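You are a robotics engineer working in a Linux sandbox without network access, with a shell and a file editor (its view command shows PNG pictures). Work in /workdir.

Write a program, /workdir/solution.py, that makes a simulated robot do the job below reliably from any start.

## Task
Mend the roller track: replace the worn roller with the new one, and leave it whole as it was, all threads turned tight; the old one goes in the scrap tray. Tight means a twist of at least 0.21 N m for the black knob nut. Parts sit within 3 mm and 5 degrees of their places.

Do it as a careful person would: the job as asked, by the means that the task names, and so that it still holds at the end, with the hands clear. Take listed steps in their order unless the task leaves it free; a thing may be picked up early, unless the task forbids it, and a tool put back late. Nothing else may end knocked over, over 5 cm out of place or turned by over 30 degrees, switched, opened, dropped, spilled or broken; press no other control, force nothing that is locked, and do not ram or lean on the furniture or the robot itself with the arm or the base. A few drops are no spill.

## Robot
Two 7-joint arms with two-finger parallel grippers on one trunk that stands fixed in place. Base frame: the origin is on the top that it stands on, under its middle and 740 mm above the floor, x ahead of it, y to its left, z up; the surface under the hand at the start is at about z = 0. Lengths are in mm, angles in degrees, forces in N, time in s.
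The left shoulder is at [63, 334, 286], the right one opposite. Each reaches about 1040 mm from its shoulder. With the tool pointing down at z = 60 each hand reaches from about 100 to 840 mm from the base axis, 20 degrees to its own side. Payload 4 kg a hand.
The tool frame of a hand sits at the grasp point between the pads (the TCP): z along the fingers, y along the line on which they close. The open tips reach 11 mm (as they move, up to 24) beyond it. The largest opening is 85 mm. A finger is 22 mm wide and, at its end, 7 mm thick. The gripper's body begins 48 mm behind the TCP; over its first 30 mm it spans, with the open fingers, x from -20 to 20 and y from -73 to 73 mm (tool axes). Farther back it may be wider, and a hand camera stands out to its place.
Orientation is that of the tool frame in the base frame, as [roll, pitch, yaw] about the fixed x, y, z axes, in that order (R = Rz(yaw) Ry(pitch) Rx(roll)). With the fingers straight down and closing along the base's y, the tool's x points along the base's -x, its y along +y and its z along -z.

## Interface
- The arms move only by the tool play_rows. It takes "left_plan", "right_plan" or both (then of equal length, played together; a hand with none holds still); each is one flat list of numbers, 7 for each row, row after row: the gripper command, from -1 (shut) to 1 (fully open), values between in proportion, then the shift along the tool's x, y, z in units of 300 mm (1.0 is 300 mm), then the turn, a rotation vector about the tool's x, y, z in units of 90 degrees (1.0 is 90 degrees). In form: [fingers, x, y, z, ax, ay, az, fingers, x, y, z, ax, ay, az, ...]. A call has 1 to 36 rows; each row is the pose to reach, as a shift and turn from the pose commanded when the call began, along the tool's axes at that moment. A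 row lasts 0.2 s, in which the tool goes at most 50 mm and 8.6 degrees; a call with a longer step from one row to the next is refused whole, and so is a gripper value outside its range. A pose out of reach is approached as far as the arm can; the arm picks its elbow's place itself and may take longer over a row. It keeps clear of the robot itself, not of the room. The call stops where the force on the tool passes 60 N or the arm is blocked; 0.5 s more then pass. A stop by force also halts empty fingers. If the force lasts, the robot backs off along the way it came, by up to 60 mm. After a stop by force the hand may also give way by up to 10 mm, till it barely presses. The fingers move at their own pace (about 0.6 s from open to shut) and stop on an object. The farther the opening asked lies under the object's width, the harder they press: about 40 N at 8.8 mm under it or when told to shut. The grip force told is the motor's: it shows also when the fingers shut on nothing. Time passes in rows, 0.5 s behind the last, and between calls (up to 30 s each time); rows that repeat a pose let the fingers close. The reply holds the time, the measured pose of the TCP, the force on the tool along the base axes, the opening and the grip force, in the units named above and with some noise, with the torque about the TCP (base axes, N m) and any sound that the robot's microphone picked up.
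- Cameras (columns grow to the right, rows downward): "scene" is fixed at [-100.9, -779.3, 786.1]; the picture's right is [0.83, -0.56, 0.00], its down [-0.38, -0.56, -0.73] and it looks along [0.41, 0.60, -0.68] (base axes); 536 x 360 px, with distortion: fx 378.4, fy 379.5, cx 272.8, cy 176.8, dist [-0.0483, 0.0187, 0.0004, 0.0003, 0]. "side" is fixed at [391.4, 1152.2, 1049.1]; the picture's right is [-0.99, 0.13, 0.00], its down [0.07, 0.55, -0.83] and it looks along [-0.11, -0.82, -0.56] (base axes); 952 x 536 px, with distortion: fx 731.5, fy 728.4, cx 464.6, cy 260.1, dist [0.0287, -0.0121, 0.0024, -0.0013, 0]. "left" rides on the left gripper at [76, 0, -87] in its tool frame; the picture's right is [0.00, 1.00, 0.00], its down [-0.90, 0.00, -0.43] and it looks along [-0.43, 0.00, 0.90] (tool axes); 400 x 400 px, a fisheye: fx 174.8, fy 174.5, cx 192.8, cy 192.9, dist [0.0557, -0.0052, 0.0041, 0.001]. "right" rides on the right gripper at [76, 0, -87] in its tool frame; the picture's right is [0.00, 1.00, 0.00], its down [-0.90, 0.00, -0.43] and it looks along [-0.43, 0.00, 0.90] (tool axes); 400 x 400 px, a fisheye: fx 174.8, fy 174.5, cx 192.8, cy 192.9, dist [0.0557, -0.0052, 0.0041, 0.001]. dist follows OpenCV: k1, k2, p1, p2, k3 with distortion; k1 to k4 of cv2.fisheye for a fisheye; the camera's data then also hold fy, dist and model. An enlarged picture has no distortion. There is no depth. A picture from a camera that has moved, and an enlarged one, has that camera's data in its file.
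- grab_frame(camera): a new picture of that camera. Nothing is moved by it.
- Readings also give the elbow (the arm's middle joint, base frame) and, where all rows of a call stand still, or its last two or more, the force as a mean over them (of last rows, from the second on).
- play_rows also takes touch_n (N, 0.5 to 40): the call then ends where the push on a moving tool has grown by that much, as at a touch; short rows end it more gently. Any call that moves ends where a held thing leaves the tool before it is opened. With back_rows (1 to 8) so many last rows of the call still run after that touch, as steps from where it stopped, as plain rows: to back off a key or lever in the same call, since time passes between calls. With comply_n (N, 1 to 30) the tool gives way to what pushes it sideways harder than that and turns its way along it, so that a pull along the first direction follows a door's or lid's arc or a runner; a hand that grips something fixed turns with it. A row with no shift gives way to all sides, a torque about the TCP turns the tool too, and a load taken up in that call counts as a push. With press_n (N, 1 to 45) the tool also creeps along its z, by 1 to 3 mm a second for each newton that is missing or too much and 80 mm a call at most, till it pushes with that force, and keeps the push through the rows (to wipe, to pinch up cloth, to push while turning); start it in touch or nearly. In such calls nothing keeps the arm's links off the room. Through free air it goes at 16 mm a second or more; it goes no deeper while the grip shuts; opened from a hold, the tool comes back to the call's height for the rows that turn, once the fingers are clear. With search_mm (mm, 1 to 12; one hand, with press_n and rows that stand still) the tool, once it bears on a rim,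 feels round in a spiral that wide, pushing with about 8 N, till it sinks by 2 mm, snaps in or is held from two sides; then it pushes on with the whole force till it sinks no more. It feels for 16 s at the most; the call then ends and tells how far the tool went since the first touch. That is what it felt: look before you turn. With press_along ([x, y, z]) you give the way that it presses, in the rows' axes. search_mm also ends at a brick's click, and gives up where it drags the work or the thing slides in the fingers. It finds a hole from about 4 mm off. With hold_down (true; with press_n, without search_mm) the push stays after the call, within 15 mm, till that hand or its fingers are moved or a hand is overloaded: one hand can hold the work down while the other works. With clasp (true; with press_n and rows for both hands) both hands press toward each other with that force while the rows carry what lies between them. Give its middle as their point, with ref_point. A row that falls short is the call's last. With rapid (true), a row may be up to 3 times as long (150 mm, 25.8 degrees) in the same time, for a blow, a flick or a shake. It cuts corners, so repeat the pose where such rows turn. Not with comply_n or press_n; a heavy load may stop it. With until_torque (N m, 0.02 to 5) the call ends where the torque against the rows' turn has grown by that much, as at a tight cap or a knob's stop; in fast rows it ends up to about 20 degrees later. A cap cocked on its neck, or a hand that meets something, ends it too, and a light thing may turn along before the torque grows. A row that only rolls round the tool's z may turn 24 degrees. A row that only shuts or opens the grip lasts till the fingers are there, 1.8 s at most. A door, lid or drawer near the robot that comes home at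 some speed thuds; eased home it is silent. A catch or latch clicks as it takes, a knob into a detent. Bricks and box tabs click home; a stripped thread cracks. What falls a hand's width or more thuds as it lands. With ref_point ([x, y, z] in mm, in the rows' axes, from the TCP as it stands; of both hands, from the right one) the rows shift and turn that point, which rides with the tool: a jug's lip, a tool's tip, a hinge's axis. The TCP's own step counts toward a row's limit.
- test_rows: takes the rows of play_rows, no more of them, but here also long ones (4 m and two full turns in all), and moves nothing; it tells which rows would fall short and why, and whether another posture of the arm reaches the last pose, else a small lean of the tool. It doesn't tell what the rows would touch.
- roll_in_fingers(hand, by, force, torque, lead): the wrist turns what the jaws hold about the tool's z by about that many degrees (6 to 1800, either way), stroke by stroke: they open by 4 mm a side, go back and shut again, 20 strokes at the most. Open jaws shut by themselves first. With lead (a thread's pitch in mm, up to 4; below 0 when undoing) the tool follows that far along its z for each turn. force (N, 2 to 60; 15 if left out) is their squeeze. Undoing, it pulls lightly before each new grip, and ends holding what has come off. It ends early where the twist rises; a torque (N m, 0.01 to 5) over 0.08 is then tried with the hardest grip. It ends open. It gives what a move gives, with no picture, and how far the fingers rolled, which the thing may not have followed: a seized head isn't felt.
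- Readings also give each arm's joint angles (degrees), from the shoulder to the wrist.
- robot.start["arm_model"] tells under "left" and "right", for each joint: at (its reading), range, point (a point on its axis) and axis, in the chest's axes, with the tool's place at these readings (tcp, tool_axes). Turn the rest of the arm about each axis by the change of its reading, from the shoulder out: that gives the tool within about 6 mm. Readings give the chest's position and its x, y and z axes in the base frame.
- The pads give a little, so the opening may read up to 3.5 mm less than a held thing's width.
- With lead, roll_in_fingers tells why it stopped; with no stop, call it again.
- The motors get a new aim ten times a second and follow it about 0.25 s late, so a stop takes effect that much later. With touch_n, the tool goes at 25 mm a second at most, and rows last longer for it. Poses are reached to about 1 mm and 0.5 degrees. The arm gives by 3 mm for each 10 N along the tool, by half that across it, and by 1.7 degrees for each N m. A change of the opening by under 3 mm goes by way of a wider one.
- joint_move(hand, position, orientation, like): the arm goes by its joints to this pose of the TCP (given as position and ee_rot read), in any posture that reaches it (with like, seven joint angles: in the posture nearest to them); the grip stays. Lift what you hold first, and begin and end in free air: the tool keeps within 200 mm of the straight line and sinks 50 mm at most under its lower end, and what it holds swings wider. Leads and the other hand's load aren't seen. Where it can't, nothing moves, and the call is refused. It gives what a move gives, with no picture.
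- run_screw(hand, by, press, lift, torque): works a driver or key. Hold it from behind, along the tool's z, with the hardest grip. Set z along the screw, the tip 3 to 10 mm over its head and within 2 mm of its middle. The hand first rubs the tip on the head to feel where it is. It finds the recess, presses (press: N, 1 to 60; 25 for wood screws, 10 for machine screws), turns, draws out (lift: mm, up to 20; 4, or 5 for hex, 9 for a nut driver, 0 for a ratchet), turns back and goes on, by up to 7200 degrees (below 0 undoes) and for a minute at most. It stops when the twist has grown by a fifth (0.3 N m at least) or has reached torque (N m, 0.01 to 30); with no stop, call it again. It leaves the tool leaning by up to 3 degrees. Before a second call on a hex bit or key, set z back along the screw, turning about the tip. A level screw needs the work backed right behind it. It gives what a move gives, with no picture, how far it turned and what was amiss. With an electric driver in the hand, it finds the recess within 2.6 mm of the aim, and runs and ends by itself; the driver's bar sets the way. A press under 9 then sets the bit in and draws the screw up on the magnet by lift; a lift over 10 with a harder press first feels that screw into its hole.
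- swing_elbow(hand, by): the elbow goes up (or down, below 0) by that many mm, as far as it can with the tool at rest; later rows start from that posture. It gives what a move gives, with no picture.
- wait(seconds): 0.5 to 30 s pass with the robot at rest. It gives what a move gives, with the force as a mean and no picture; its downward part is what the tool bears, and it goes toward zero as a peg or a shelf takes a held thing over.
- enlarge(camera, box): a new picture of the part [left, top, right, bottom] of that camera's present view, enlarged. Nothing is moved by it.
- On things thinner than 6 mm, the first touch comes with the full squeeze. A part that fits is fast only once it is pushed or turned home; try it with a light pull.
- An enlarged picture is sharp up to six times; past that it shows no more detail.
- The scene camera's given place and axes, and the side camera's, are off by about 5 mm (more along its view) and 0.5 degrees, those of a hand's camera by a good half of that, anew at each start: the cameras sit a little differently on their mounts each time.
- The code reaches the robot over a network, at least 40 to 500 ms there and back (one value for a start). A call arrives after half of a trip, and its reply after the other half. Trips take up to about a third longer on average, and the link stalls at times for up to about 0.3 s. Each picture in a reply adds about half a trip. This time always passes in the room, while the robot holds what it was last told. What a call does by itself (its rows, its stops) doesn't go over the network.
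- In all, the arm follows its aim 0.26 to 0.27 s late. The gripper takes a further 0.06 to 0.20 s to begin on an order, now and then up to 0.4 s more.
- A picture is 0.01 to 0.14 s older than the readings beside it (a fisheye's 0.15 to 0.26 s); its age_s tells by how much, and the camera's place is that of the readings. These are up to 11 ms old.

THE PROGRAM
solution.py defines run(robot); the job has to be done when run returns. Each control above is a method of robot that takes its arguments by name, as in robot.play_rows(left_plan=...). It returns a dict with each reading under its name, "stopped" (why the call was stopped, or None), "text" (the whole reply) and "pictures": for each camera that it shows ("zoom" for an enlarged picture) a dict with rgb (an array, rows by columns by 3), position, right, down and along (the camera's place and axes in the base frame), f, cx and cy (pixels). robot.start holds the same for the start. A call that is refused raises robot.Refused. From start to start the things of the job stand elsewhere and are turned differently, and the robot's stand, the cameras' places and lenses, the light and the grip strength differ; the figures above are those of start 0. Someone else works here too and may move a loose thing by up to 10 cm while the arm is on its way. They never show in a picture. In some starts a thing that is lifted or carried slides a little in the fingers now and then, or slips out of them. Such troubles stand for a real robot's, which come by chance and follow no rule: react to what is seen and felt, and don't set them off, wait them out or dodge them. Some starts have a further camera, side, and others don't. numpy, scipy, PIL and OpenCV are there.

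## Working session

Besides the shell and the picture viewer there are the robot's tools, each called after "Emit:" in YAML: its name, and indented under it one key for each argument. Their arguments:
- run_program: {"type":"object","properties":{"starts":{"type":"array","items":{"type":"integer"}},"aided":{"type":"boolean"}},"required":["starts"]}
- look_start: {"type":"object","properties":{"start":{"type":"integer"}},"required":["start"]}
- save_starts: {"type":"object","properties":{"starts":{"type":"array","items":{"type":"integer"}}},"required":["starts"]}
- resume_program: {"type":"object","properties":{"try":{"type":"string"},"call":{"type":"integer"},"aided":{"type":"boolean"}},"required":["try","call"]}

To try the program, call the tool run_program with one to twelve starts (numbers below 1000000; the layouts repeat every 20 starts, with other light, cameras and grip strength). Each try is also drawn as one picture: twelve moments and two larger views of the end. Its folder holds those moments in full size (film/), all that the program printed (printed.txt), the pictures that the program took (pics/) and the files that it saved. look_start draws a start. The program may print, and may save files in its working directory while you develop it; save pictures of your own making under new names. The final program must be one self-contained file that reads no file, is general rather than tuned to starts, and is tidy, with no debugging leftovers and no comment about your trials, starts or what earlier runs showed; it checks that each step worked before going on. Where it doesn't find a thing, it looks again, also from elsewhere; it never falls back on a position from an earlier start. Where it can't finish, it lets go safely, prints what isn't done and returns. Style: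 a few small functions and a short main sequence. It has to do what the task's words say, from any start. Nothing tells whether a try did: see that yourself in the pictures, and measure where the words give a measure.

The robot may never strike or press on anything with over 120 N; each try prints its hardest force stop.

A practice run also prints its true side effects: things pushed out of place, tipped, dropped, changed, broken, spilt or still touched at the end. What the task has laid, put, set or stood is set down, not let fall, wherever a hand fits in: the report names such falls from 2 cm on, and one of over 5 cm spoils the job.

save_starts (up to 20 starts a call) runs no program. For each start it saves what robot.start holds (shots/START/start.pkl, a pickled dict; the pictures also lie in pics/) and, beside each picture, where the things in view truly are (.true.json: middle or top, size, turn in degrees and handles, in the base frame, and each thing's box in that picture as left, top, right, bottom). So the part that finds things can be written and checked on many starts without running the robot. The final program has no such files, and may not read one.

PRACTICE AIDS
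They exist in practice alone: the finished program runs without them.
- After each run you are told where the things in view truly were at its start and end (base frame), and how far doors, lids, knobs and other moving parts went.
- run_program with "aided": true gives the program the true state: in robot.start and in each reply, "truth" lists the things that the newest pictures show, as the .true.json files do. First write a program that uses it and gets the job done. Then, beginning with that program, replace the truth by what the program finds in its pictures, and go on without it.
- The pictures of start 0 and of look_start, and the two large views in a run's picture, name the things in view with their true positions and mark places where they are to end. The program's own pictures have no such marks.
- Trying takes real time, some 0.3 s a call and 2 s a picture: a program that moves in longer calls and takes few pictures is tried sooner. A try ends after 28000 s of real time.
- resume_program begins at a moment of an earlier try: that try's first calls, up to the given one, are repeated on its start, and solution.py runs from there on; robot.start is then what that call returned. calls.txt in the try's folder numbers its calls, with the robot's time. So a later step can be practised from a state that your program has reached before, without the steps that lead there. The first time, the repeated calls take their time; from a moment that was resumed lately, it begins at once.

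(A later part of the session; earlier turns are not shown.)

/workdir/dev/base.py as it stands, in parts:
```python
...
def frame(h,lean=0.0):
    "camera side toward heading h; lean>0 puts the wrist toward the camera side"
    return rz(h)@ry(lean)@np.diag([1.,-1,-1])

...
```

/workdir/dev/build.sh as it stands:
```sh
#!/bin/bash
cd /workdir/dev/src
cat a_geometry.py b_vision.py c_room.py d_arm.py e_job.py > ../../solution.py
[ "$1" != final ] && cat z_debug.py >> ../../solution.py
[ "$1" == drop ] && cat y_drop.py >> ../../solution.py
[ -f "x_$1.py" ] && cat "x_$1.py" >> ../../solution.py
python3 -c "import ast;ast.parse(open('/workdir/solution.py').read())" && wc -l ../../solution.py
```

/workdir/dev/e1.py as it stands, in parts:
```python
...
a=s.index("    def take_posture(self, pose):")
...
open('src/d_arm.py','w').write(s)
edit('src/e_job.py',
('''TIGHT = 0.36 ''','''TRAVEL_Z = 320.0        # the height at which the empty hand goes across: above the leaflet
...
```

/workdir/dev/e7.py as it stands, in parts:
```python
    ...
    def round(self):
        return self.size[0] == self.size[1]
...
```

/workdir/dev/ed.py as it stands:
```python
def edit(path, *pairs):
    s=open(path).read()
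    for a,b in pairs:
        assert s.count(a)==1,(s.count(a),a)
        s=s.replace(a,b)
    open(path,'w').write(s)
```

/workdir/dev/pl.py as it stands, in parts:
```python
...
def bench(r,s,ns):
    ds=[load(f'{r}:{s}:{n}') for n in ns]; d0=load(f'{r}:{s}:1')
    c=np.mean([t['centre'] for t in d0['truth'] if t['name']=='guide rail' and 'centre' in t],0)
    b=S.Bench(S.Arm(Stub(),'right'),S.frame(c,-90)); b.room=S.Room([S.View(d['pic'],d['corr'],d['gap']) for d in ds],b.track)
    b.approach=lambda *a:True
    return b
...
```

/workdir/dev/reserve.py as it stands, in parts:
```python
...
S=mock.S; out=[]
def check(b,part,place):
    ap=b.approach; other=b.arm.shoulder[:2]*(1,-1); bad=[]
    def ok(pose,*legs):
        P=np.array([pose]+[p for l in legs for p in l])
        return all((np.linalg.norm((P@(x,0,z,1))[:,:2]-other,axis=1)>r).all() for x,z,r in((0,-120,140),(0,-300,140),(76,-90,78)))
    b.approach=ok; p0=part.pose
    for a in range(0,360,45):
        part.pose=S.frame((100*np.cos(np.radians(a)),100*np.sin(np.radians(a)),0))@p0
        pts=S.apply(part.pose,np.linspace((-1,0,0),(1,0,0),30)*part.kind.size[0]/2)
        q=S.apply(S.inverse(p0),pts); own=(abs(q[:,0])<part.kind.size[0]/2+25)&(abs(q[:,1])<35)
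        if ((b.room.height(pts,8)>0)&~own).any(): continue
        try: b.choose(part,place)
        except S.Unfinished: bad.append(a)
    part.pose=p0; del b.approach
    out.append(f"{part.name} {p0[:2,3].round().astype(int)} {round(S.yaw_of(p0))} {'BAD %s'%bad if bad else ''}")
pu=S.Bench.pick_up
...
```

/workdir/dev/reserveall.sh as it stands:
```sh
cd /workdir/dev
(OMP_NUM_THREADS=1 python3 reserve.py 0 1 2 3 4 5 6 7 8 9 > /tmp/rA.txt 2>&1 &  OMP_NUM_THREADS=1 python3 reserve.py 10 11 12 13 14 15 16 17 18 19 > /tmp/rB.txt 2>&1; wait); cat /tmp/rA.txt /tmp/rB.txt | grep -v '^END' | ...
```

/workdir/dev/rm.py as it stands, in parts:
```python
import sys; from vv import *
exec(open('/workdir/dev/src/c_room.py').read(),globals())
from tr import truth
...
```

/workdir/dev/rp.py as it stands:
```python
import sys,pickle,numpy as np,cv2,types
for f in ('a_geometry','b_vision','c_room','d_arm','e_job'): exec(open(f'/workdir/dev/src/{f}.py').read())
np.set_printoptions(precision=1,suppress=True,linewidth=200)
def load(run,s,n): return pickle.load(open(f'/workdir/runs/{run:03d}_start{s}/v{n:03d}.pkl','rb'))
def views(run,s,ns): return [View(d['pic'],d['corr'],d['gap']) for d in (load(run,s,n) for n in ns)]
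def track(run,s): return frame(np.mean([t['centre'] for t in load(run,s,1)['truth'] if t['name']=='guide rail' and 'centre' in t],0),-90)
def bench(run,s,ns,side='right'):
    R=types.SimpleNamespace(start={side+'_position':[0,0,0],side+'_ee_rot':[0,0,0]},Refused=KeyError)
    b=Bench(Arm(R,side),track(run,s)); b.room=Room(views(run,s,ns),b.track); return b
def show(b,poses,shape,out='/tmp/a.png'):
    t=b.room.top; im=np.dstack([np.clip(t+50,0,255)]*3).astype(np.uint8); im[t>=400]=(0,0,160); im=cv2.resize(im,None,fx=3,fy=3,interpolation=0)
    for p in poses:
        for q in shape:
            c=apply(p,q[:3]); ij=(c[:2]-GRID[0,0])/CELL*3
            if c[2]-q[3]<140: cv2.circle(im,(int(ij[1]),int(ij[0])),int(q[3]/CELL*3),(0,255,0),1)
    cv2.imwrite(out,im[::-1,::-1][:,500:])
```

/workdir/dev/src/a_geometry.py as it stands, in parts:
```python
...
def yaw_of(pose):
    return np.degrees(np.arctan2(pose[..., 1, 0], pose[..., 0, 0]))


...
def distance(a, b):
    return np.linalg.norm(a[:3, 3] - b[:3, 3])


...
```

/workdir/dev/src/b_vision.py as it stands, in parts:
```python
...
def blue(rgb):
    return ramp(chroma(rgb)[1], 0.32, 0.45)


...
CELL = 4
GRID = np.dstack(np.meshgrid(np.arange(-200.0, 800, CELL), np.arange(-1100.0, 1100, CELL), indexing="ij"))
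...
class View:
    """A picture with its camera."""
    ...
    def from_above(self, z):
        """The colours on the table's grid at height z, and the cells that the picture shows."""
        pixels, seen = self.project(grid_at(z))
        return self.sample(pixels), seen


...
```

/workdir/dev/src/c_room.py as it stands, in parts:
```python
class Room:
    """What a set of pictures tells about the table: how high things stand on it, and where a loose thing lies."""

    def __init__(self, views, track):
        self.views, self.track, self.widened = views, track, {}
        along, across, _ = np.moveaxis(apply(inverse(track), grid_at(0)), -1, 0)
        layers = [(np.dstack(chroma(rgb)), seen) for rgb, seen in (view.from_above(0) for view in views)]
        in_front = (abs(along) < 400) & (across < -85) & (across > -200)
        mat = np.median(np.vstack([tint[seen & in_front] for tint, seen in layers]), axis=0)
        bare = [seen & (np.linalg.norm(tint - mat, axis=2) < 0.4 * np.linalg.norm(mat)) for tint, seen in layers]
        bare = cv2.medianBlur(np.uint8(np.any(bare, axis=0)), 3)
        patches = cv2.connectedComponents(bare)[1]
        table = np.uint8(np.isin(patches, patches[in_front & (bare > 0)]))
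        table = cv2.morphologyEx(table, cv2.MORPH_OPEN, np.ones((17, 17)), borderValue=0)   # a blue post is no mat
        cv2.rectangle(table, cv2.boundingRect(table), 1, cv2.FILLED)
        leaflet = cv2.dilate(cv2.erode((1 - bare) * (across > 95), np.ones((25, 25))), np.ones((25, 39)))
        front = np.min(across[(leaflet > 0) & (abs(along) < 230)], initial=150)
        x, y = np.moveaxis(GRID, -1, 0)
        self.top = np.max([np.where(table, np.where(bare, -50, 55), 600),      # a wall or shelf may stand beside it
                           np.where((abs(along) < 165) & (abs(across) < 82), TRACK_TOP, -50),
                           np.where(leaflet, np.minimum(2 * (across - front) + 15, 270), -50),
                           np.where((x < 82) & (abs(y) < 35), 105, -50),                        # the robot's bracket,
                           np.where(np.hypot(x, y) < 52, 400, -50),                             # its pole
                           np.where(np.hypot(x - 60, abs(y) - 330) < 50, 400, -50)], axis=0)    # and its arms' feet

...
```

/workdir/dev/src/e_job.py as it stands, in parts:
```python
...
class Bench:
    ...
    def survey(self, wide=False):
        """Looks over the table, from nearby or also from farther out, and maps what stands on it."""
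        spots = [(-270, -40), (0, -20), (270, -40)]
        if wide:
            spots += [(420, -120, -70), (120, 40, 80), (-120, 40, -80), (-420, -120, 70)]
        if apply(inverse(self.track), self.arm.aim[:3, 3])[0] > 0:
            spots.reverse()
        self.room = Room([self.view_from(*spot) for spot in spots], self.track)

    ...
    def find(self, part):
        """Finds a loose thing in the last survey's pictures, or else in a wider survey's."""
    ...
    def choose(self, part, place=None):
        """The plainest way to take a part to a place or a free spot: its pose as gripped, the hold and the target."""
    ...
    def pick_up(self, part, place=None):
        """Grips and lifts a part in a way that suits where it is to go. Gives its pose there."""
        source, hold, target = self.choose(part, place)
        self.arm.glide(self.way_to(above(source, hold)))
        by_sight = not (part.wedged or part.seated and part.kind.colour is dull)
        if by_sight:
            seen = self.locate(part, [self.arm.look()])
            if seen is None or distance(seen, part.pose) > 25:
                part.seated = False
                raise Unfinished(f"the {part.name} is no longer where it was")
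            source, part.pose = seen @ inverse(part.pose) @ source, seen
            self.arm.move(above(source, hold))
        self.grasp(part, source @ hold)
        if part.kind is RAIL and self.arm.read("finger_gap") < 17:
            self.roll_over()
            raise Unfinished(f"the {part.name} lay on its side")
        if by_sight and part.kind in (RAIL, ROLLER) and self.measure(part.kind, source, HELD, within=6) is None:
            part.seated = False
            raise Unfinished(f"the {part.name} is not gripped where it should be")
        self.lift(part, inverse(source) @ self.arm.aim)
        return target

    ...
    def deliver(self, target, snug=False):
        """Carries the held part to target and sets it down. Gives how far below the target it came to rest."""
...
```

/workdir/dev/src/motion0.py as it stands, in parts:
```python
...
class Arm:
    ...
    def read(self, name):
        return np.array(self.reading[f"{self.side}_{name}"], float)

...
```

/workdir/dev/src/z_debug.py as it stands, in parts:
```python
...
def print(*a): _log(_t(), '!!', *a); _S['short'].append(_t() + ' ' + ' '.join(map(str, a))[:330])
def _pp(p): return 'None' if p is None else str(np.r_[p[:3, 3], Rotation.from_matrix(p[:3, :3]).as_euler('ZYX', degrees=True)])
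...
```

View /tmp/a.png

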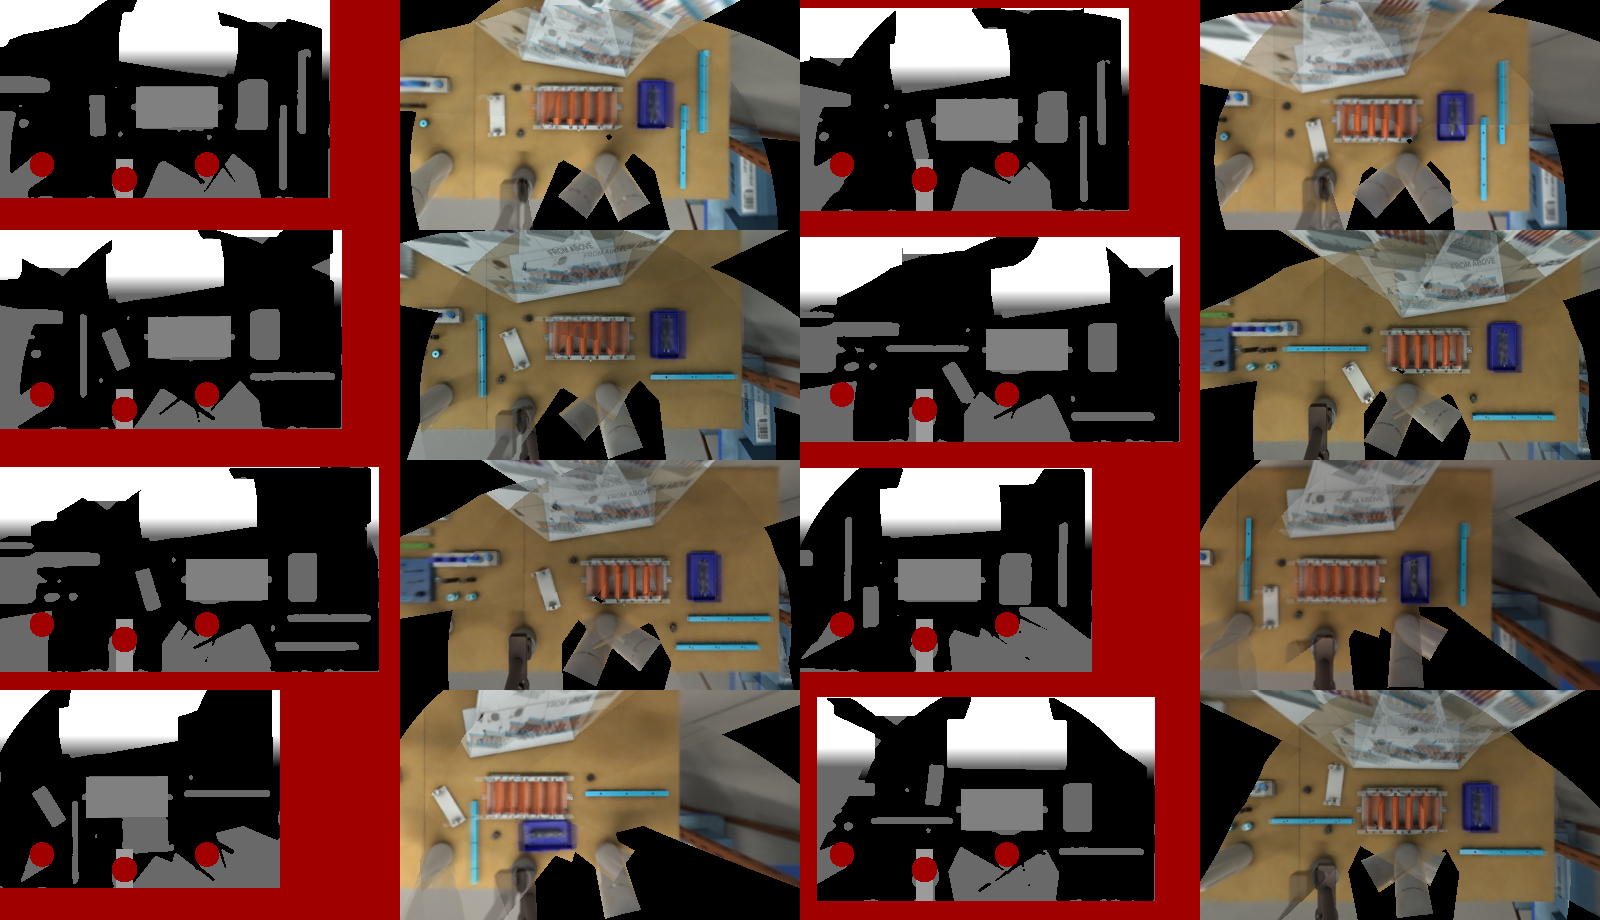

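```bash
cd /workdir/dev; cat > ed2.py <<'E'
import re
from rp import *
ims=[]
for run,s in ((42,720),(42,727),(44,756),(42,717),(44,738),(42,731)):
    log=open(f'/workdir/runs/{run:03d}_start{s}/log.txt').read()
    import glob
    D=[load(run,s,n) for n in range(1,len(glob.glob(f'/workdir/runs/{run:03d}_start{s}/v*.pkl'))+1)]
    d=min([d for d in D if d['tool'][2,3]>250],key=lambda d:d['tool'][1,3]); print(s,d['tool'][:3,3],yaw_of(d['tool']))
    ims.append(cv2.resize(d['pic']['rgb'][...,::-1],(520,520)))
cv2.imwrite('/tmp/a.png',np.vstack([np.hstack(ims[:3]),np.hstack(ims[3:])]))
E
python3 ed2.py; ls ../start0/pics
```

```text
720 [ 248.  -480.6  320.6] -38.60000000000001
727 [ 207.3 -486.9  319.8] -46.49999999999999
756 [ 135.8 -531.7  320.2] -139.4
717 [ 200.7 -679.7  319.6] -68.19999999999999
738 [ 268.  -276.6  319.7] 14.300000000000004
731 [ 251.3 -530.2  319.8] -45.900000000000006
000_left.json
000_left.png
000_right.json
000_right.png
000_scene.json
000_scene.png
000_side.json
000_side.png
```

View /tmp/a.png

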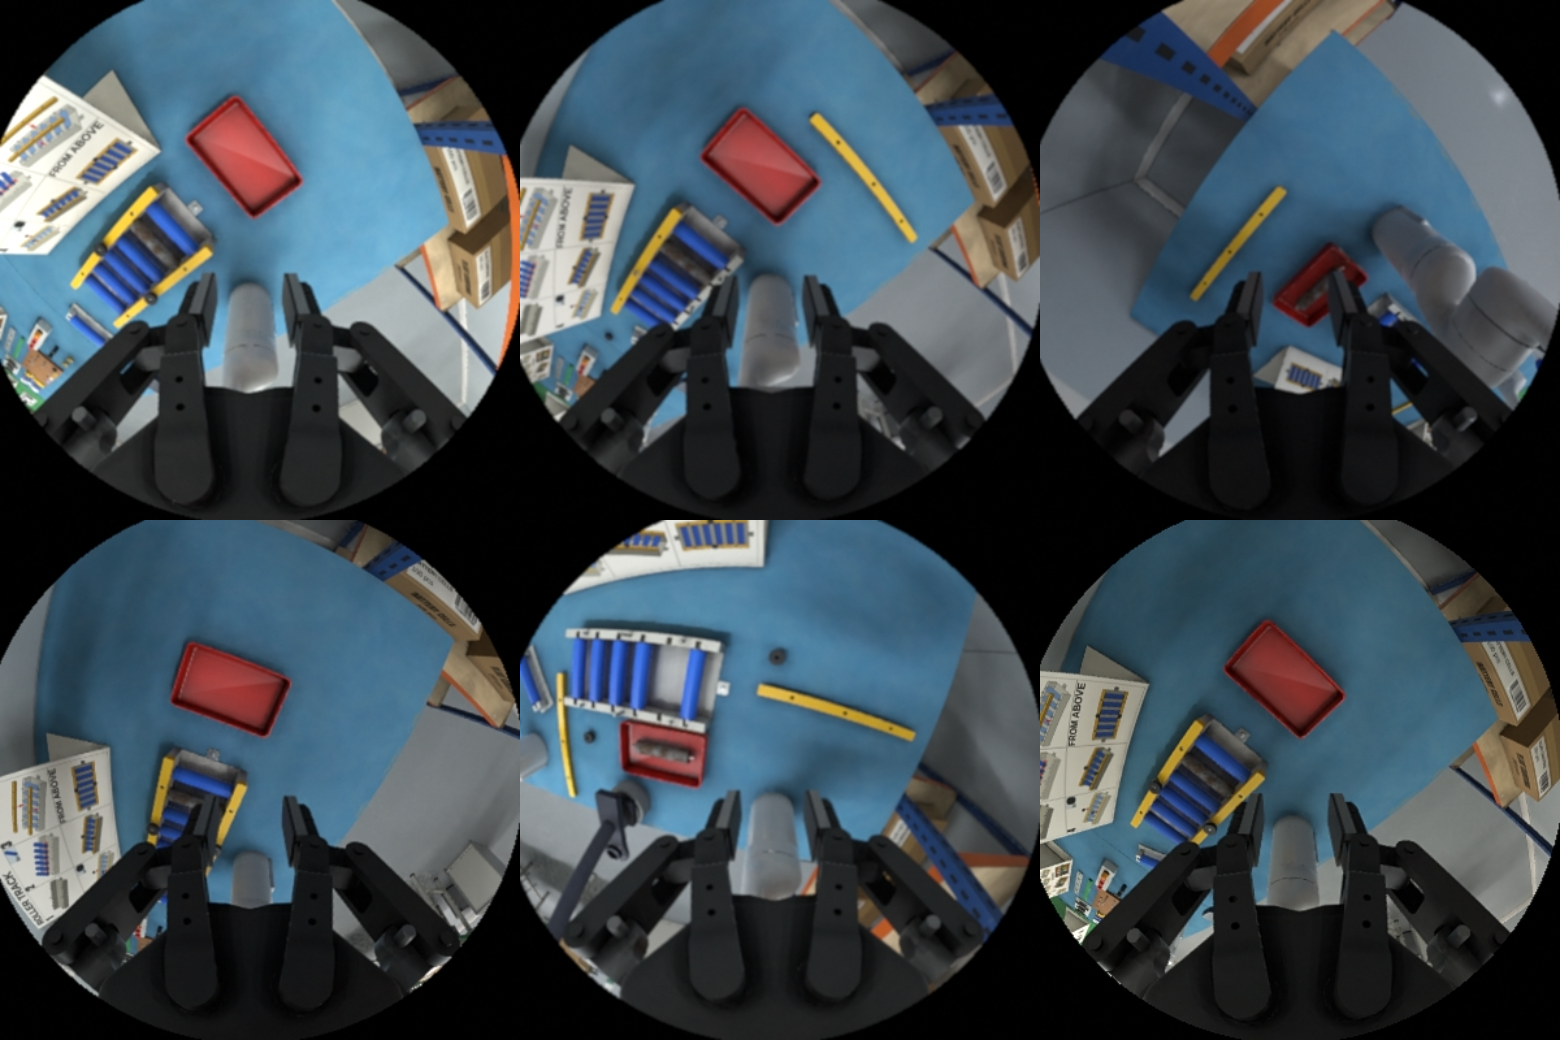

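View /workdir/start0/pics/000_side.png

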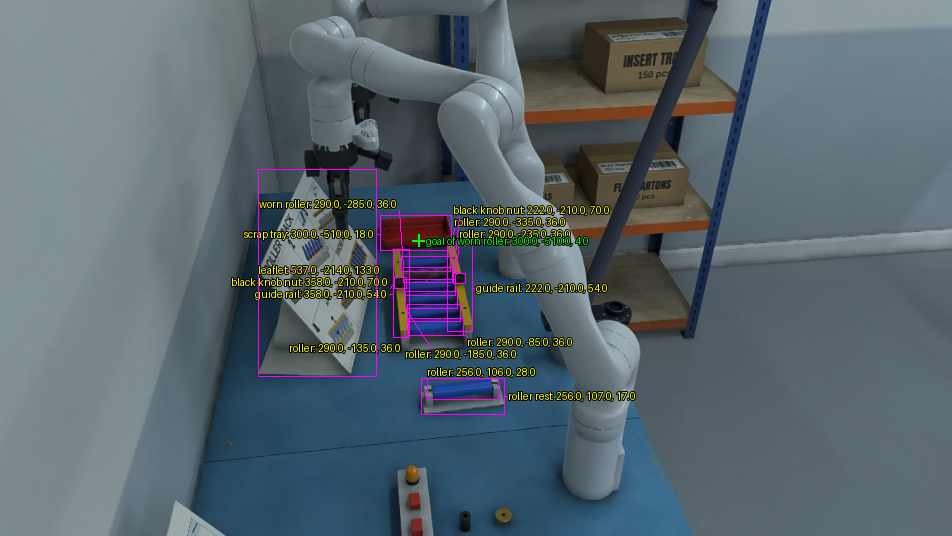

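```bash
cd /workdir/dev; cat > post.py <<'E'
import glob
from rp import *
ims=[]
for run,s in ((44,756),(42,715),(42,720)):
    D=[load(run,s,n) for n in range(1,len(glob.glob(f'/workdir/runs/{run:03d}_start{s}/v*.pkl'))+1)]
    tr=track(run,s); D=[d for d in D if d['tool'][1,3]<tr[1,3]+30]
    keep=[]
    for d in D:
        if all(distance(d['tool'],k['tool'])>40 for k in keep): keep.append(d)
    V=[View(d['pic'],d['corr'],d['gap']) for d in keep]
    num=0;den=0
    for z in range(20,260,30):
        for v in V:
            rgb,seen=v.from_above(z); num=num+blue(rgb)*seen; den=den+seen
    ev=num/np.maximum(den,4); m=(GRID[...,1]<tr[1,3]-560)
    i=np.unravel_index(np.argmax(cv2.blur(ev*m,(5,5))),ev.shape); print(s,len(V),'edge',tr[1,3]-610,'post',GRID[i],ev[i].round(2))
    im=np.dstack([ev*255]*3).astype(np.uint8); im[:,int((tr[1,3]-610+1100)/4)]=(0,0,255)
    ims.append(cv2.resize(im[:,:200][::-1,::-1],None,fx=2.5,fy=2.5))
cv2.imwrite('/tmp/a.png',np.hstack(ims))
E
python3 post.py
```

```text
756 11 edge -670.0 post [ -156. -1020.] 1.0
715 11 edge -620.0 post [  92. -736.] 1.0
720 13 edge -820.0 post [ 132. -856.] 0.99
```

View /tmp/a.png

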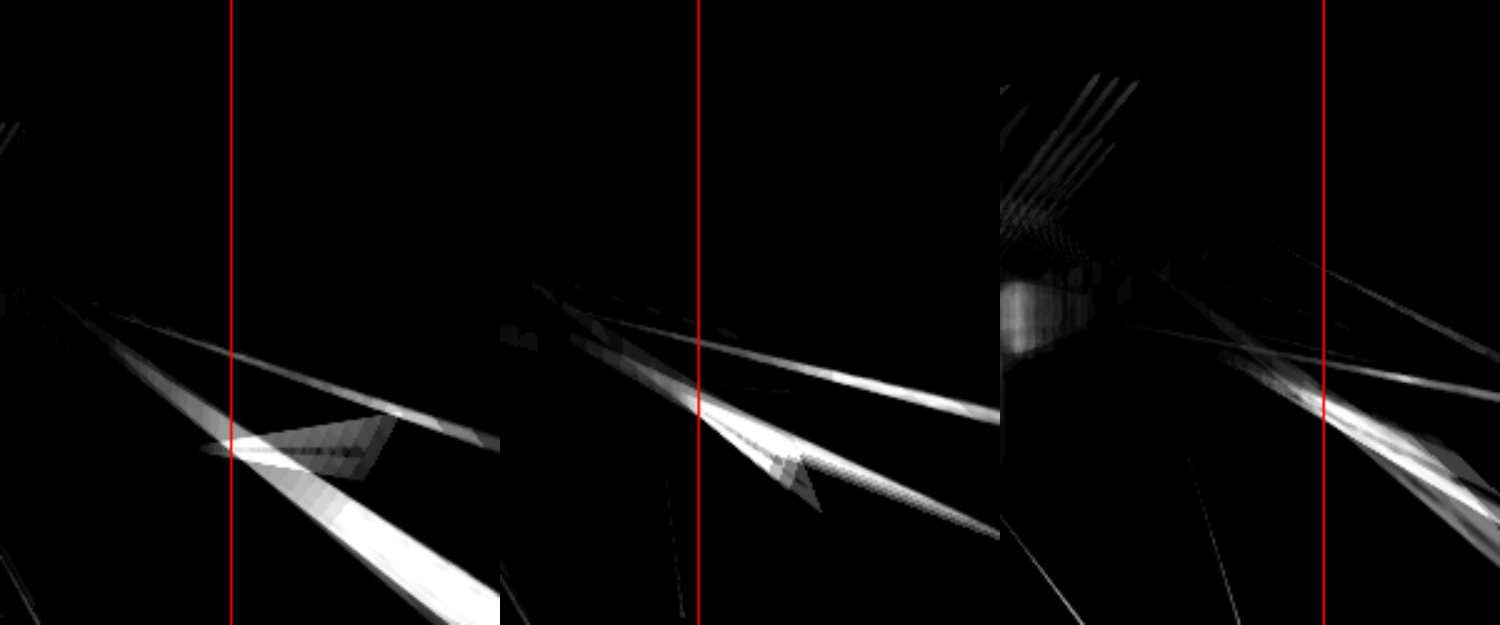

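```bash
cd /workdir/dev; cp -r src src_e20; cat > e21.py <<'E'
from ed import edit
edit('src/c_room.py',
('''    """What a set of pictures tells about the table: how high things stand on it, and where a loose thing lies."""

    def __init__(self, views, track):''','''    """What a set of pictures tells about the table: how high things stand on it, and where a loose thing lies.

    The hand may stand out over the table's edge by leeway.
    """

    def __init__(self, views, track, leeway=0):'''),
("""        leaflet = cv2.dilate(""","""        airspace = cv2.dilate(table, None, iterations=leeway // CELL)
        leaflet = cv2.dilate("""),
("""np.max([np.where(table, np.where(bare, -50, 55), 600),      # a wall or shelf may stand beside it""",
 """np.max([np.where(airspace, np.where(bare & table, -50, 55), 600),            # walls, shelves"""),
)
edit('src/e_job.py',
("""for spot in spots], self.track)""","""for spot in spots], self.track, leeway=40 * wide)"""),
("""        source, hold, target = self.choose(part, place)
        self.arm.glide""","""        try:
            source, hold, target = self.choose(part, place)
        except Unfinished:
            if place is not None:           # no one grip suits both ends, so the part is first laid somewhere handier
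                self.deliver(self.pick_up(part))
            raise
        self.arm.glide"""))
edit('reserve.py',
("""        try: b.choose(part,place)
        except S.Unfinished: bad.append(a)
""","""        room=b.room
        for tag,lee,pl in (('',0,place),('two',0,None),('lee',40,place),('leetwo',40,None),('BAD',None,None)):
            try:
                if lee: b.room=S.Room(room.views,room.track,lee)
                if lee is not None: b.choose(part,pl)
                if tag: bad.append(f'{a}{tag}')
                break
            except S.Unfinished: pass
        b.room=room
"""),("'BAD %s'%bad","bad"))
E
python3 e21.py; awk 'length>120' src/[a-e]_*; ./build.sh debug; python3 -c "
import cv2,numpy as np
a=np.zeros((9,9),np.uint8);a[4,4]=1;print(cv2.dilate(a,None,iterations=0).sum(),cv2.dilate(a,None,iterations=2).sum())"; timeout 575 bash reserveall.sh
```

```text
1170 ../../solution.py
1 25
R 0 far rail [ 352 -692] -180 ['225lee', '315lee'] | near rail [ 136 -620] 180 | far knob [364 16] 90 | near knob [124 -92] 0 leaflet 40 high 100
R 1 far rail [ 136 -668] -90 | near rail [148 40] -90 | far knob [ 364 -476] 90 | near knob [196 -32] 90 leaflet 57 high 100
R 2 far rail [148 196] 180 | near rail [136 -68] -90 | far knob [ 364 -464] -135 | near knob [136 112] 180 leaflet 60 high 100
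R 3 far rail [ 316 -284] 0 | near rail [ 268 -584] 180 ['225BAD'] | far knob [ 316 -512] -135 | near knob [232 148] 90 leaflet 37 high 100
R 4 far rail [256 148] 180 | near rail [ 88 -692] 180 | far knob [316 -44] 90 | near knob [172 -56] 90 leaflet 31 high 100
R 5 far rail [ 136 -716] -90 | near rail [220 100] 180 ['180two'] | far knob [ 364 -524] 90 | near knob [184 4] 90 leaflet 94 high 100
R 6 far rail [172 172] -180 | near rail [136 -68] -90 | far knob [ 364 -464] -135 | near knob [136 112] -180 leaflet 33 high 100
R 7 far rail [ 304 -692] 180 ['225lee', '315lee'] | near rail [ 88 -620] 180 | far knob [292 148] 135 | near knob [184 136] 90 leaflet 40 high 100
R 8 far rail [ 304 -668] 180 ['270lee'] | near rail [220 184] 180 ['180two'] | far knob [316 52] 180 | near knob [172 112] 90 leaflet 51 high 100
R 9 far rail [304 -20] -180 | near rail [ -8 -728] -90 ['225lee', '270two'] | far knob [ 292 -152] 135 | near knob [ 52 -596] -45 leaflet 46 high 100
R 10 far rail [ 352 -668] -180 ['270lee'] | near rail [148 100] -90 | far knob [ 364 -416] 90 | near knob [124 -92] 0 leaflet 45 high 100
R 11 far rail [ 352 -740] 180 ['225lee'] | near rail [ 124 -668] 180 | far knob [352 -20] 135 | near knob [124 88] 90 leaflet 46 high 100
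R 12 far rail [ 136 -668] -90 | near rail [160 4] -90 | far knob [364 76] 135 | near knob [220 -32] 90 leaflet 55 high 100
R 13 far rail [304 -20] 0 | near rail [ 88 -764] -90 ['225two'] | far knob [ 316 -176] 90 | near knob [ 52 -596] -45 leaflet 18 high 100
R 14 far rail [112 112] 0 | near rail [ 172 -764] 180 ['270lee'] | far knob [316 76] 135 | near knob [160 -20] 45 leaflet 28 high 100
R 15 far rail [ 364 -212] 0 | near rail [136 -68] -90 | far knob [ 364 -464] -135 | near knob [136 112] 180 leaflet 48 high 100
R 16 far rail [100 148] -180 | near rail [ 316 -548] -180 ['225lee', '315lee'] | far knob [304 148] 90 | near knob [100 100] 135 leaflet 34 high 100
R 17 far rail [ 100 -812] -90 | near rail [ -8 -728] -90 ['225lee', '270two'] | far knob [ 304 -176] 90 | near knob [ 52 -596] -45 leaflet 51 high 100
R 18 far rail [ 364 -512] -180 ['315lee'] | near rail [ 352 -344] -180 | far knob [ 364 -236] 90 | near knob [136 112] -180 leaflet 65 high 100
R 19 far rail [ 28 -764] -90 | near rail [ 136 -608] -90 | far knob [364 -92] 90 | near knob [ 220 -128] 45 leaflet 56 high 100
```

```bash
cd /workdir/dev; cat > src/x_force.py <<'E'

_FORCE = {(290, -210): ('far rail', 281, -763), (290, -310): ('near rail', 120, 100), (240, -410): ('near rail', -8, -828),
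          (290, -10): ('far rail', 172, 275), (240, -60): ('near rail', 245, -619)}
_list = list_steps
def list_steps(bench):
    todo = _list(bench)
    key = tuple(int(round(v / 10) * 10) for v in bench.track[:2, 3])
    if key in _FORCE:
        name, x, y = _FORCE[key]; part = [p for p in bench.parts if p.name == name][0]
        def force(part):
            bench.survey(wide=True); bench.find(part)
            bench.deliver(bench.pick_up(part, frame((x, y, 8), -90 if key == (290, -10) else 90 * round(yaw_of(part.pose) / 90))))
            print('forced', name, _pp(part.pose))
        todo.insert([k for k, t in enumerate(todo) if t[1] is part][1], (force, part))
    return todo
E
./build.sh force
```

```text
1185 ../../solution.py
```

Emit:
run_program:
  starts: [740,745,749,775,776,743]
  aided: true

```text
start 740: the program ran to its end; ended at 1213 s after 416 calls; force stops 0; side effects: none; picture: runs/045_start740/film.png
truly, at the start (base frame, mm): roller middle [290.0, -85.0, 36.0], turned -90.0 degrees; roller middle [290.0, -135.0, 36.0], turned -90.0 degrees; roller middle [290.0, -185.0, 36.0], turned -90.0 degrees; roller middle [290.0, -235.0, 36.0], turned -90.0 degrees; roller middle [256.0, 106.0, 28.0], turned -89.0 degrees; roller middle [290.0, -335.0, 36.0], turned -90.0 degrees; guide rail middle [222.0, -210.0, 54.0], turned -90.0 degrees; guide rail middle [358.0, -210.0, 54.0], turned -90.0 degrees; black knob nut middle [222.0, -210.0, 70.0], turned -90.0 degrees; black knob nut middle [358.0, -210.0, 70.0], turned -90.0 degrees; worn roller middle [290.0, -285.0, 36.0], turned -90.0 degrees; scrap tray top [300.0, -510.0, 4.0], turned -90.0 degrees; scrap tray middle [300.0, -510.0, 18.0], turned -90.0 degrees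; leaflet middle [537.0, -214.0, 133.0], turned -99.0 degrees
truly, at the end (base frame, mm): roller middle [290.0, -85.0, 36.0], turned -90.0 degrees; roller middle [290.0, -135.0, 36.0], turned -90.0 degrees; roller middle [290.0, -185.0, 36.0], turned -90.0 degrees; roller middle [290.0, -235.0, 36.0], turned -90.0 degrees; roller middle [290.0, -284.0, 36.0], turned -90.0 degrees; roller middle [290.0, -335.0, 36.0], turned -90.0 degrees; guide rail middle [222.0, -209.0, 54.0], turned -90.0 degrees; guide rail middle [358.0, -209.0, 54.0], turned -90.0 degrees; black knob nut middle [222.0, -210.0, 69.0], turned -112.0 degrees; black knob nut middle [358.0, -210.0, 69.0], turned -170.0 degrees; worn roller middle [300.0, -510.0, 18.0], turned -90.0 degrees; scrap tray top [300.0, -510.0, 4.0], turned -90.0 degrees; leaflet middle [537.0, -214.0, 133.0], turned -99.0 degrees; scrap tray middle [300.0, -510.0, 18.0], turned -90.0 degrees; roller rest middle [256.0, 107.0, 17.0], turned -89.0 degrees
 647.0 forced far rail [ 281. -763.    8. -180.    0.    0.]
 661.4 Trouble: there is no way to move the far rail.
 671.2 Trouble: there is no way to move the far rail. 
END 1212.9 searches 3

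start 745: the program ran to its end; ended at 1191 s after 428 calls; force stops 0; side effects: none; picture: runs/045_start745/film.png
truly, at the start (base frame, mm): roller middle [290.0, -185.0, 36.0], turned -90.0 degrees; roller middle [290.0, -235.0, 36.0], turned -90.0 degrees; roller middle [290.0, -285.0, 36.0], turned -90.0 degrees; roller middle [290.0, -335.0, 36.0], turned -90.0 degrees; roller middle [317.0, -32.0, 28.0], turned -57.0 degrees; roller middle [290.0, -435.0, 36.0], turned -90.0 degrees; guide rail middle [222.0, -310.0, 54.0], turned -90.0 degrees; guide rail middle [358.0, -310.0, 54.0], turned -90.0 degrees; black knob nut middle [222.0, -310.0, 70.0], turned -90.0 degrees; black knob nut middle [358.0, -310.0, 70.0], turned -90.0 degrees; worn roller middle [290.0, -385.0, 36.0], turned -90.0 degrees; scrap tray top [300.0, -610.0, 4.0], turned -90.0 degrees; leaflet middle [604.0, -433.0, 133.0], turned -93.0 degrees; scrap tray middle [300.0, -610.0, 18.0], turned -90.0 degrees; roller rest middle [317.0, -31.0, 17.0], turned -57.0 degrees
truly, at the end (base frame, mm): roller middle [290.0, -185.0, 36.0], turned -90.0 degrees; roller middle [290.0, -235.0, 36.0], turned -90.0 degrees; roller middle [290.0, -285.0, 36.0], turned -90.0 degrees; roller middle [290.0, -335.0, 36.0], turned -90.0 degrees; roller middle [291.0, -385.0, 36.0], turned -90.0 degrees; roller middle [290.0, -435.0, 36.0], turned -90.0 degrees; guide rail middle [223.0, -310.0, 54.0], turned -90.0 degrees; guide rail middle [358.0, -309.0, 54.0], turned -90.0 degrees; black knob nut middle [222.0, -310.0, 69.0], turned -110.0 degrees; black knob nut middle [358.0, -310.0, 69.0], turned -76.0 degrees; worn roller middle [302.0, -608.0, 18.0], turned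 -90.0 degrees; scrap tray top [300.0, -610.0, 4.0], turned -90.0 degrees; roller rest middle [317.0, -31.0, 17.0], turned -57.0 degrees; scrap tray middle [300.0, -610.0, 18.0], turned -90.0 degrees; leaflet middle [604.0, -433.0, 133.0], turned -93.0 degrees; yellow cell nest middle [275.0, 842.0, 6.0], turned -90.0 degrees
 679.0 forced near rail [120. 100.   8. -90.   0.   0.]
 724.9 Trouble: there is no way to move the near rail.
 801.1 Trouble: the far knob is not in the fingers. 
END 1190.8 searches 1

start 749: the program ran to its end; ended at 1309 s after 450 calls; force stops 0; side effects: none; picture: runs/045_start749/film.png
truly, at the start (base frame, mm): roller middle [240.0, -285.0, 36.0], turned -90.0 degrees; roller middle [240.0, -335.0, 36.0], turned -90.0 degrees; roller middle [240.0, -385.0, 36.0], turned -90.0 degrees; roller middle [240.0, -435.0, 36.0], turned -90.0 degrees; roller middle [146.0, -110.0, 28.0], turned -98.0 degrees; roller middle [240.0, -535.0, 36.0], turned -90.0 degrees; guide rail middle [172.0, -410.0, 54.0], turned -90.0 degrees; guide rail middle [308.0, -410.0, 54.0], turned -90.0 degrees; black knob nut middle [172.0, -410.0, 70.0], turned -90.0 degrees; black knob nut middle [308.0, -410.0, 70.0], turned -90.0 degrees; worn roller middle [240.0, -485.0, 36.0], turned -90.0 degrees; scrap tray top [250.0, -710.0, 4.0], turned -90.0 degrees; leaflet middle [468.0, -377.0, 133.0], turned -95.0 degrees; signal lamp middle [320.0, 120.0, 45.0], turned -90.0 degrees; contact head middle [320.0, 170.0, 29.0], turned -90.0 degrees; contact rack middle [320.0, 195.0, 17.0], turned -90.0 degrees
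truly, at the end (base frame, mm): roller middle [240.0, -285.0, 36.0], turned -90.0 degrees; roller middle [240.0, -335.0, 36.0], turned -90.0 degrees; roller middle [240.0, -385.0, 36.0], turned -90.0 degrees; roller middle [240.0, -435.0, 36.0], turned -90.0 degrees; roller middle [240.0, -485.0, 36.0], turned -90.0 degrees; roller middle [240.0, -535.0, 36.0], turned -90.0 degrees; guide rail middle [172.0, -411.0, 54.0], turned -90.0 degrees; guide rail middle [307.0, -411.0, 54.0], turned -90.0 degrees; black knob nut middle [172.0, -410.0, 69.0], turned 173.0 degrees; black knob nut middle [308.0, -410.0, 69.0], turned -84.0 degrees; worn roller middle [250.0, -709.0, 18.0], turned -90.0 degrees; scrap tray top [250.0, -710.0, 4.0], turned -90.0 degrees; leaflet middle [468.0, -377.0, 133.0], turned -95.0 degrees; roller rest middle [146.0, -110.0, 17.0], turned -98.0 degrees; scrap tray middle [250.0, -710.0, 18.0], turned -90.0 degrees; yellow cell nest middle [225.0, 742.0, 6.0], turned -90.0 degrees
 695.6 Trouble: the near rail is not in the fingers.
 789.9 forced near rail [  -8. -828.    8.  -90.    0.    0.]
 839.6 Trouble: there is no way to move the near rail. 
END 1309.3 searches 2

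start 775: the program ran to its end; ended at 999 s after 362 calls; force stops 0; side effects: none; picture: runs/045_start775/film.png
truly, at the start (base frame, mm): roller middle [290.0, 115.0, 36.0], turned -90.0 degrees; roller middle [290.0, 65.0, 36.0], turned -90.0 degrees; roller middle [290.0, 15.0, 36.0], turned -90.0 degrees; roller middle [290.0, -35.0, 36.0], turned -90.0 degrees; roller middle [290.0, 248.0, 28.0], turned -119.0 degrees; roller middle [290.0, -135.0, 36.0], turned -90.0 degrees; guide rail middle [222.0, -10.0, 54.0], turned -90.0 degrees; guide rail middle [358.0, -10.0, 54.0], turned -90.0 degrees; black knob nut middle [222.0, -10.0, 70.0], turned -90.0 degrees; black knob nut middle [358.0, -10.0, 70.0], turned -90.0 degrees; worn roller middle [290.0, -85.0, 36.0], turned -90.0 degrees; scrap tray top [300.0, -310.0, 4.0], turned -90.0 degrees; leaflet middle [541.0, 88.0, 133.0], turned -97.0 degrees; roller rest middle [291.0, 248.0, 17.0], turned -119.0 degrees; scrap tray middle [300.0, -310.0, 18.0], turned -90.0 degrees; signal lamp middle [370.0, 520.0, 45.0], turned -90.0 degrees
truly, at the end (base frame, mm): roller middle [290.0, 115.0, 36.0], turned -90.0 degrees; roller middle [290.0, 65.0, 36.0], turned -90.0 degrees; roller middle [290.0, 15.0, 36.0], turned -90.0 degrees; roller middle [290.0, -35.0, 36.0], turned -90.0 degrees; roller middle [290.0, -85.0, 36.0], turned -90.0 degrees; roller middle [290.0, -135.0, 36.0], turned -90.0 degrees; guide rail middle [222.0, -10.0, 54.0], turned -90.0 degrees; guide rail middle [357.0, -10.0, 54.0], turned -90.0 degrees; black knob nut middle [222.0, -10.0, 69.0], turned -89.0 degrees; black knob nut middle [358.0, -10.0, 69.0], turned -18.0 degrees; worn roller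 middle [301.0, -310.0, 18.0], turned -90.0 degrees; scrap tray top [300.0, -310.0, 4.0], turned -90.0 degrees; roller rest middle [289.0, 248.0, 17.0], turned -119.0 degrees; leaflet middle [541.0, 88.0, 133.0], turned -97.0 degrees; scrap tray middle [300.0, -310.0, 18.0], turned -90.0 degrees; thumb nut middle [225.0, 595.0, 8.0], turned -90.0 degrees
 559.1 forced far rail [172. 275.   8. -90.   0.   0.] 
END  998.6 searches 2

start 776: the program ran to its end; ended at 1270 s after 501 calls; force stops 0; side effects: none; picture: runs/045_start776/film.png
truly, at the start (base frame, mm): roller middle [240.0, 65.0, 36.0], turned -90.0 degrees; roller middle [240.0, 15.0, 36.0], turned -90.0 degrees; roller middle [240.0, -35.0, 36.0], turned -90.0 degrees; roller middle [240.0, -85.0, 36.0], turned -90.0 degrees; roller middle [132.0, 214.0, 28.0], turned -88.0 degrees; roller middle [240.0, -185.0, 36.0], turned -90.0 degrees; guide rail middle [172.0, -60.0, 54.0], turned -90.0 degrees; guide rail middle [308.0, -60.0, 54.0], turned -90.0 degrees; black knob nut middle [172.0, -60.0, 70.0], turned -90.0 degrees; black knob nut middle [308.0, -60.0, 70.0], turned -90.0 degrees; worn roller middle [240.0, -135.0, 36.0], turned -90.0 degrees; scrap tray top [250.0, -360.0, 4.0], turned -90.0 degrees; leaflet middle [518.0, -63.0, 133.0], turned -85.0 degrees; scrap tray middle [250.0, -360.0, 18.0], turned -90.0 degrees; roller rest middle [132.0, 214.0, 17.0], turned -88.0 degrees
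truly, at the end (base frame, mm): roller middle [240.0, 65.0, 36.0], turned -90.0 degrees; roller middle [240.0, 15.0, 36.0], turned -90.0 degrees; roller middle [240.0, -35.0, 36.0], turned -90.0 degrees; roller middle [240.0, -85.0, 36.0], turned -90.0 degrees; roller middle [240.0, -136.0, 36.0], turned -90.0 degrees; roller middle [240.0, -185.0, 36.0], turned -90.0 degrees; guide rail middle [248.0, -606.0, 9.0], turned 179.0 degrees; guide rail middle [308.0, -60.0, 54.0], turned -90.0 degrees; black knob nut middle [100.0, 100.0, 8.0], turned -93.0 degrees; black knob nut middle [316.0, 148.0, 8.0], turned -111.0 degrees; worn roller middle [251.0, -361.0, 18.0], turned -90.0 degrees; scrap tray top [250.0, -360.0, 4.0], turned -90.0 degrees; scrap tray middle [250.0, -360.0, 18.0], turned -90.0 degrees; contact head middle [320.0, 570.0, 29.0], turned -90.0 degrees; thumb nut middle [175.0, 545.0, 8.0], turned -90.0 degrees; spacer sleeve middle [240.0, 550.0, 15.0], turned -90.0 degrees
 607.0 forced near rail [ 245. -619.    8.  180.    0.    0.]
 619.5 Trouble: there is no way to move the near rail.
 629.3 Trouble: there is no way to move the near rail.
 695.3 Trouble: the near rail did not come up.
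 775.7 Trouble: the near rail lay on its side.
 857.2 Trouble: the near rail lay on its side.
 939.5 Trouble: the near rail lay on its side.
1021.9 Trouble: the near rail lay on its side.
1103.5 Trouble: the near rail lay on its side.
1184.9 Trouble: the near rail lay on its side.
1267.0 Trouble: the near rail lay on its side.
1270.0 Stopped, as a step went wrong again and again. Not done: put in the near rail, screw on the far knob, screw on the near knob. 
END 1270.0 searches 1

start 743: the program ran to its end; ended at 1154 s after 380 calls; force stops 0; side effects: none; picture: runs/045_start743/film.png
truly, at the start (base frame, mm): roller middle [240.0, 65.0, 36.0], turned -90.0 degrees; roller middle [240.0, 15.0, 36.0], turned -90.0 degrees; roller middle [240.0, -35.0, 36.0], turned -90.0 degrees; roller middle [240.0, -85.0, 36.0], turned -90.0 degrees; roller middle [129.0, 192.0, 28.0], turned -61.0 degrees; roller middle [240.0, -185.0, 36.0], turned -90.0 degrees; guide rail middle [172.0, -60.0, 54.0], turned -90.0 degrees; guide rail middle [308.0, -60.0, 54.0], turned -90.0 degrees; black knob nut middle [172.0, -60.0, 70.0], turned -90.0 degrees; black knob nut middle [308.0, -60.0, 70.0], turned -90.0 degrees; worn roller middle [240.0, -135.0, 36.0], turned -90.0 degrees; scrap tray top [250.0, -360.0, 4.0], turned -90.0 degrees; leaflet middle [482.0, -10.0, 133.0], turned -87.0 degrees; scrap tray middle [250.0, -360.0, 18.0], turned -90.0 degrees
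truly, at the end (base frame, mm): roller middle [240.0, 65.0, 36.0], turned -90.0 degrees; roller middle [240.0, 15.0, 36.0], turned -90.0 degrees; roller middle [240.0, -35.0, 36.0], turned -90.0 degrees; roller middle [240.0, -85.0, 36.0], turned -90.0 degrees; roller middle [240.0, -135.0, 36.0], turned -90.0 degrees; roller middle [240.0, -185.0, 36.0], turned -90.0 degrees; guide rail middle [172.0, -61.0, 54.0], turned -90.0 degrees; guide rail middle [309.0, -59.0, 54.0], turned -90.0 degrees; black knob nut middle [172.0, -60.0, 69.0], turned -34.0 degrees; black knob nut middle [308.0, -60.0, 69.0], turned -148.0 degrees; worn roller middle [253.0, -359.0, 18.0], turned -89.0 degrees; scrap tray top [250.0, -360.0, 4.0], turned -90.0 degrees; leaflet middle [482.0, -10.0, 133.0], turned -87.0 degrees; roller rest middle [128.0, 192.0, 17.0], turned -61.0 degrees; scrap tray middle [250.0, -360.0, 18.0], turned -90.0 degrees; contact head middle [320.0, 570.0, 29.0], turned -90.0 degrees
 660.1 forced near rail [ 245. -619.    8. -180.    0.    0.]
 674.0 Trouble: there is no way to move the near rail.
 685.5 Trouble: there is no way to move the near rail. 
END 1153.5 searches 1
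```

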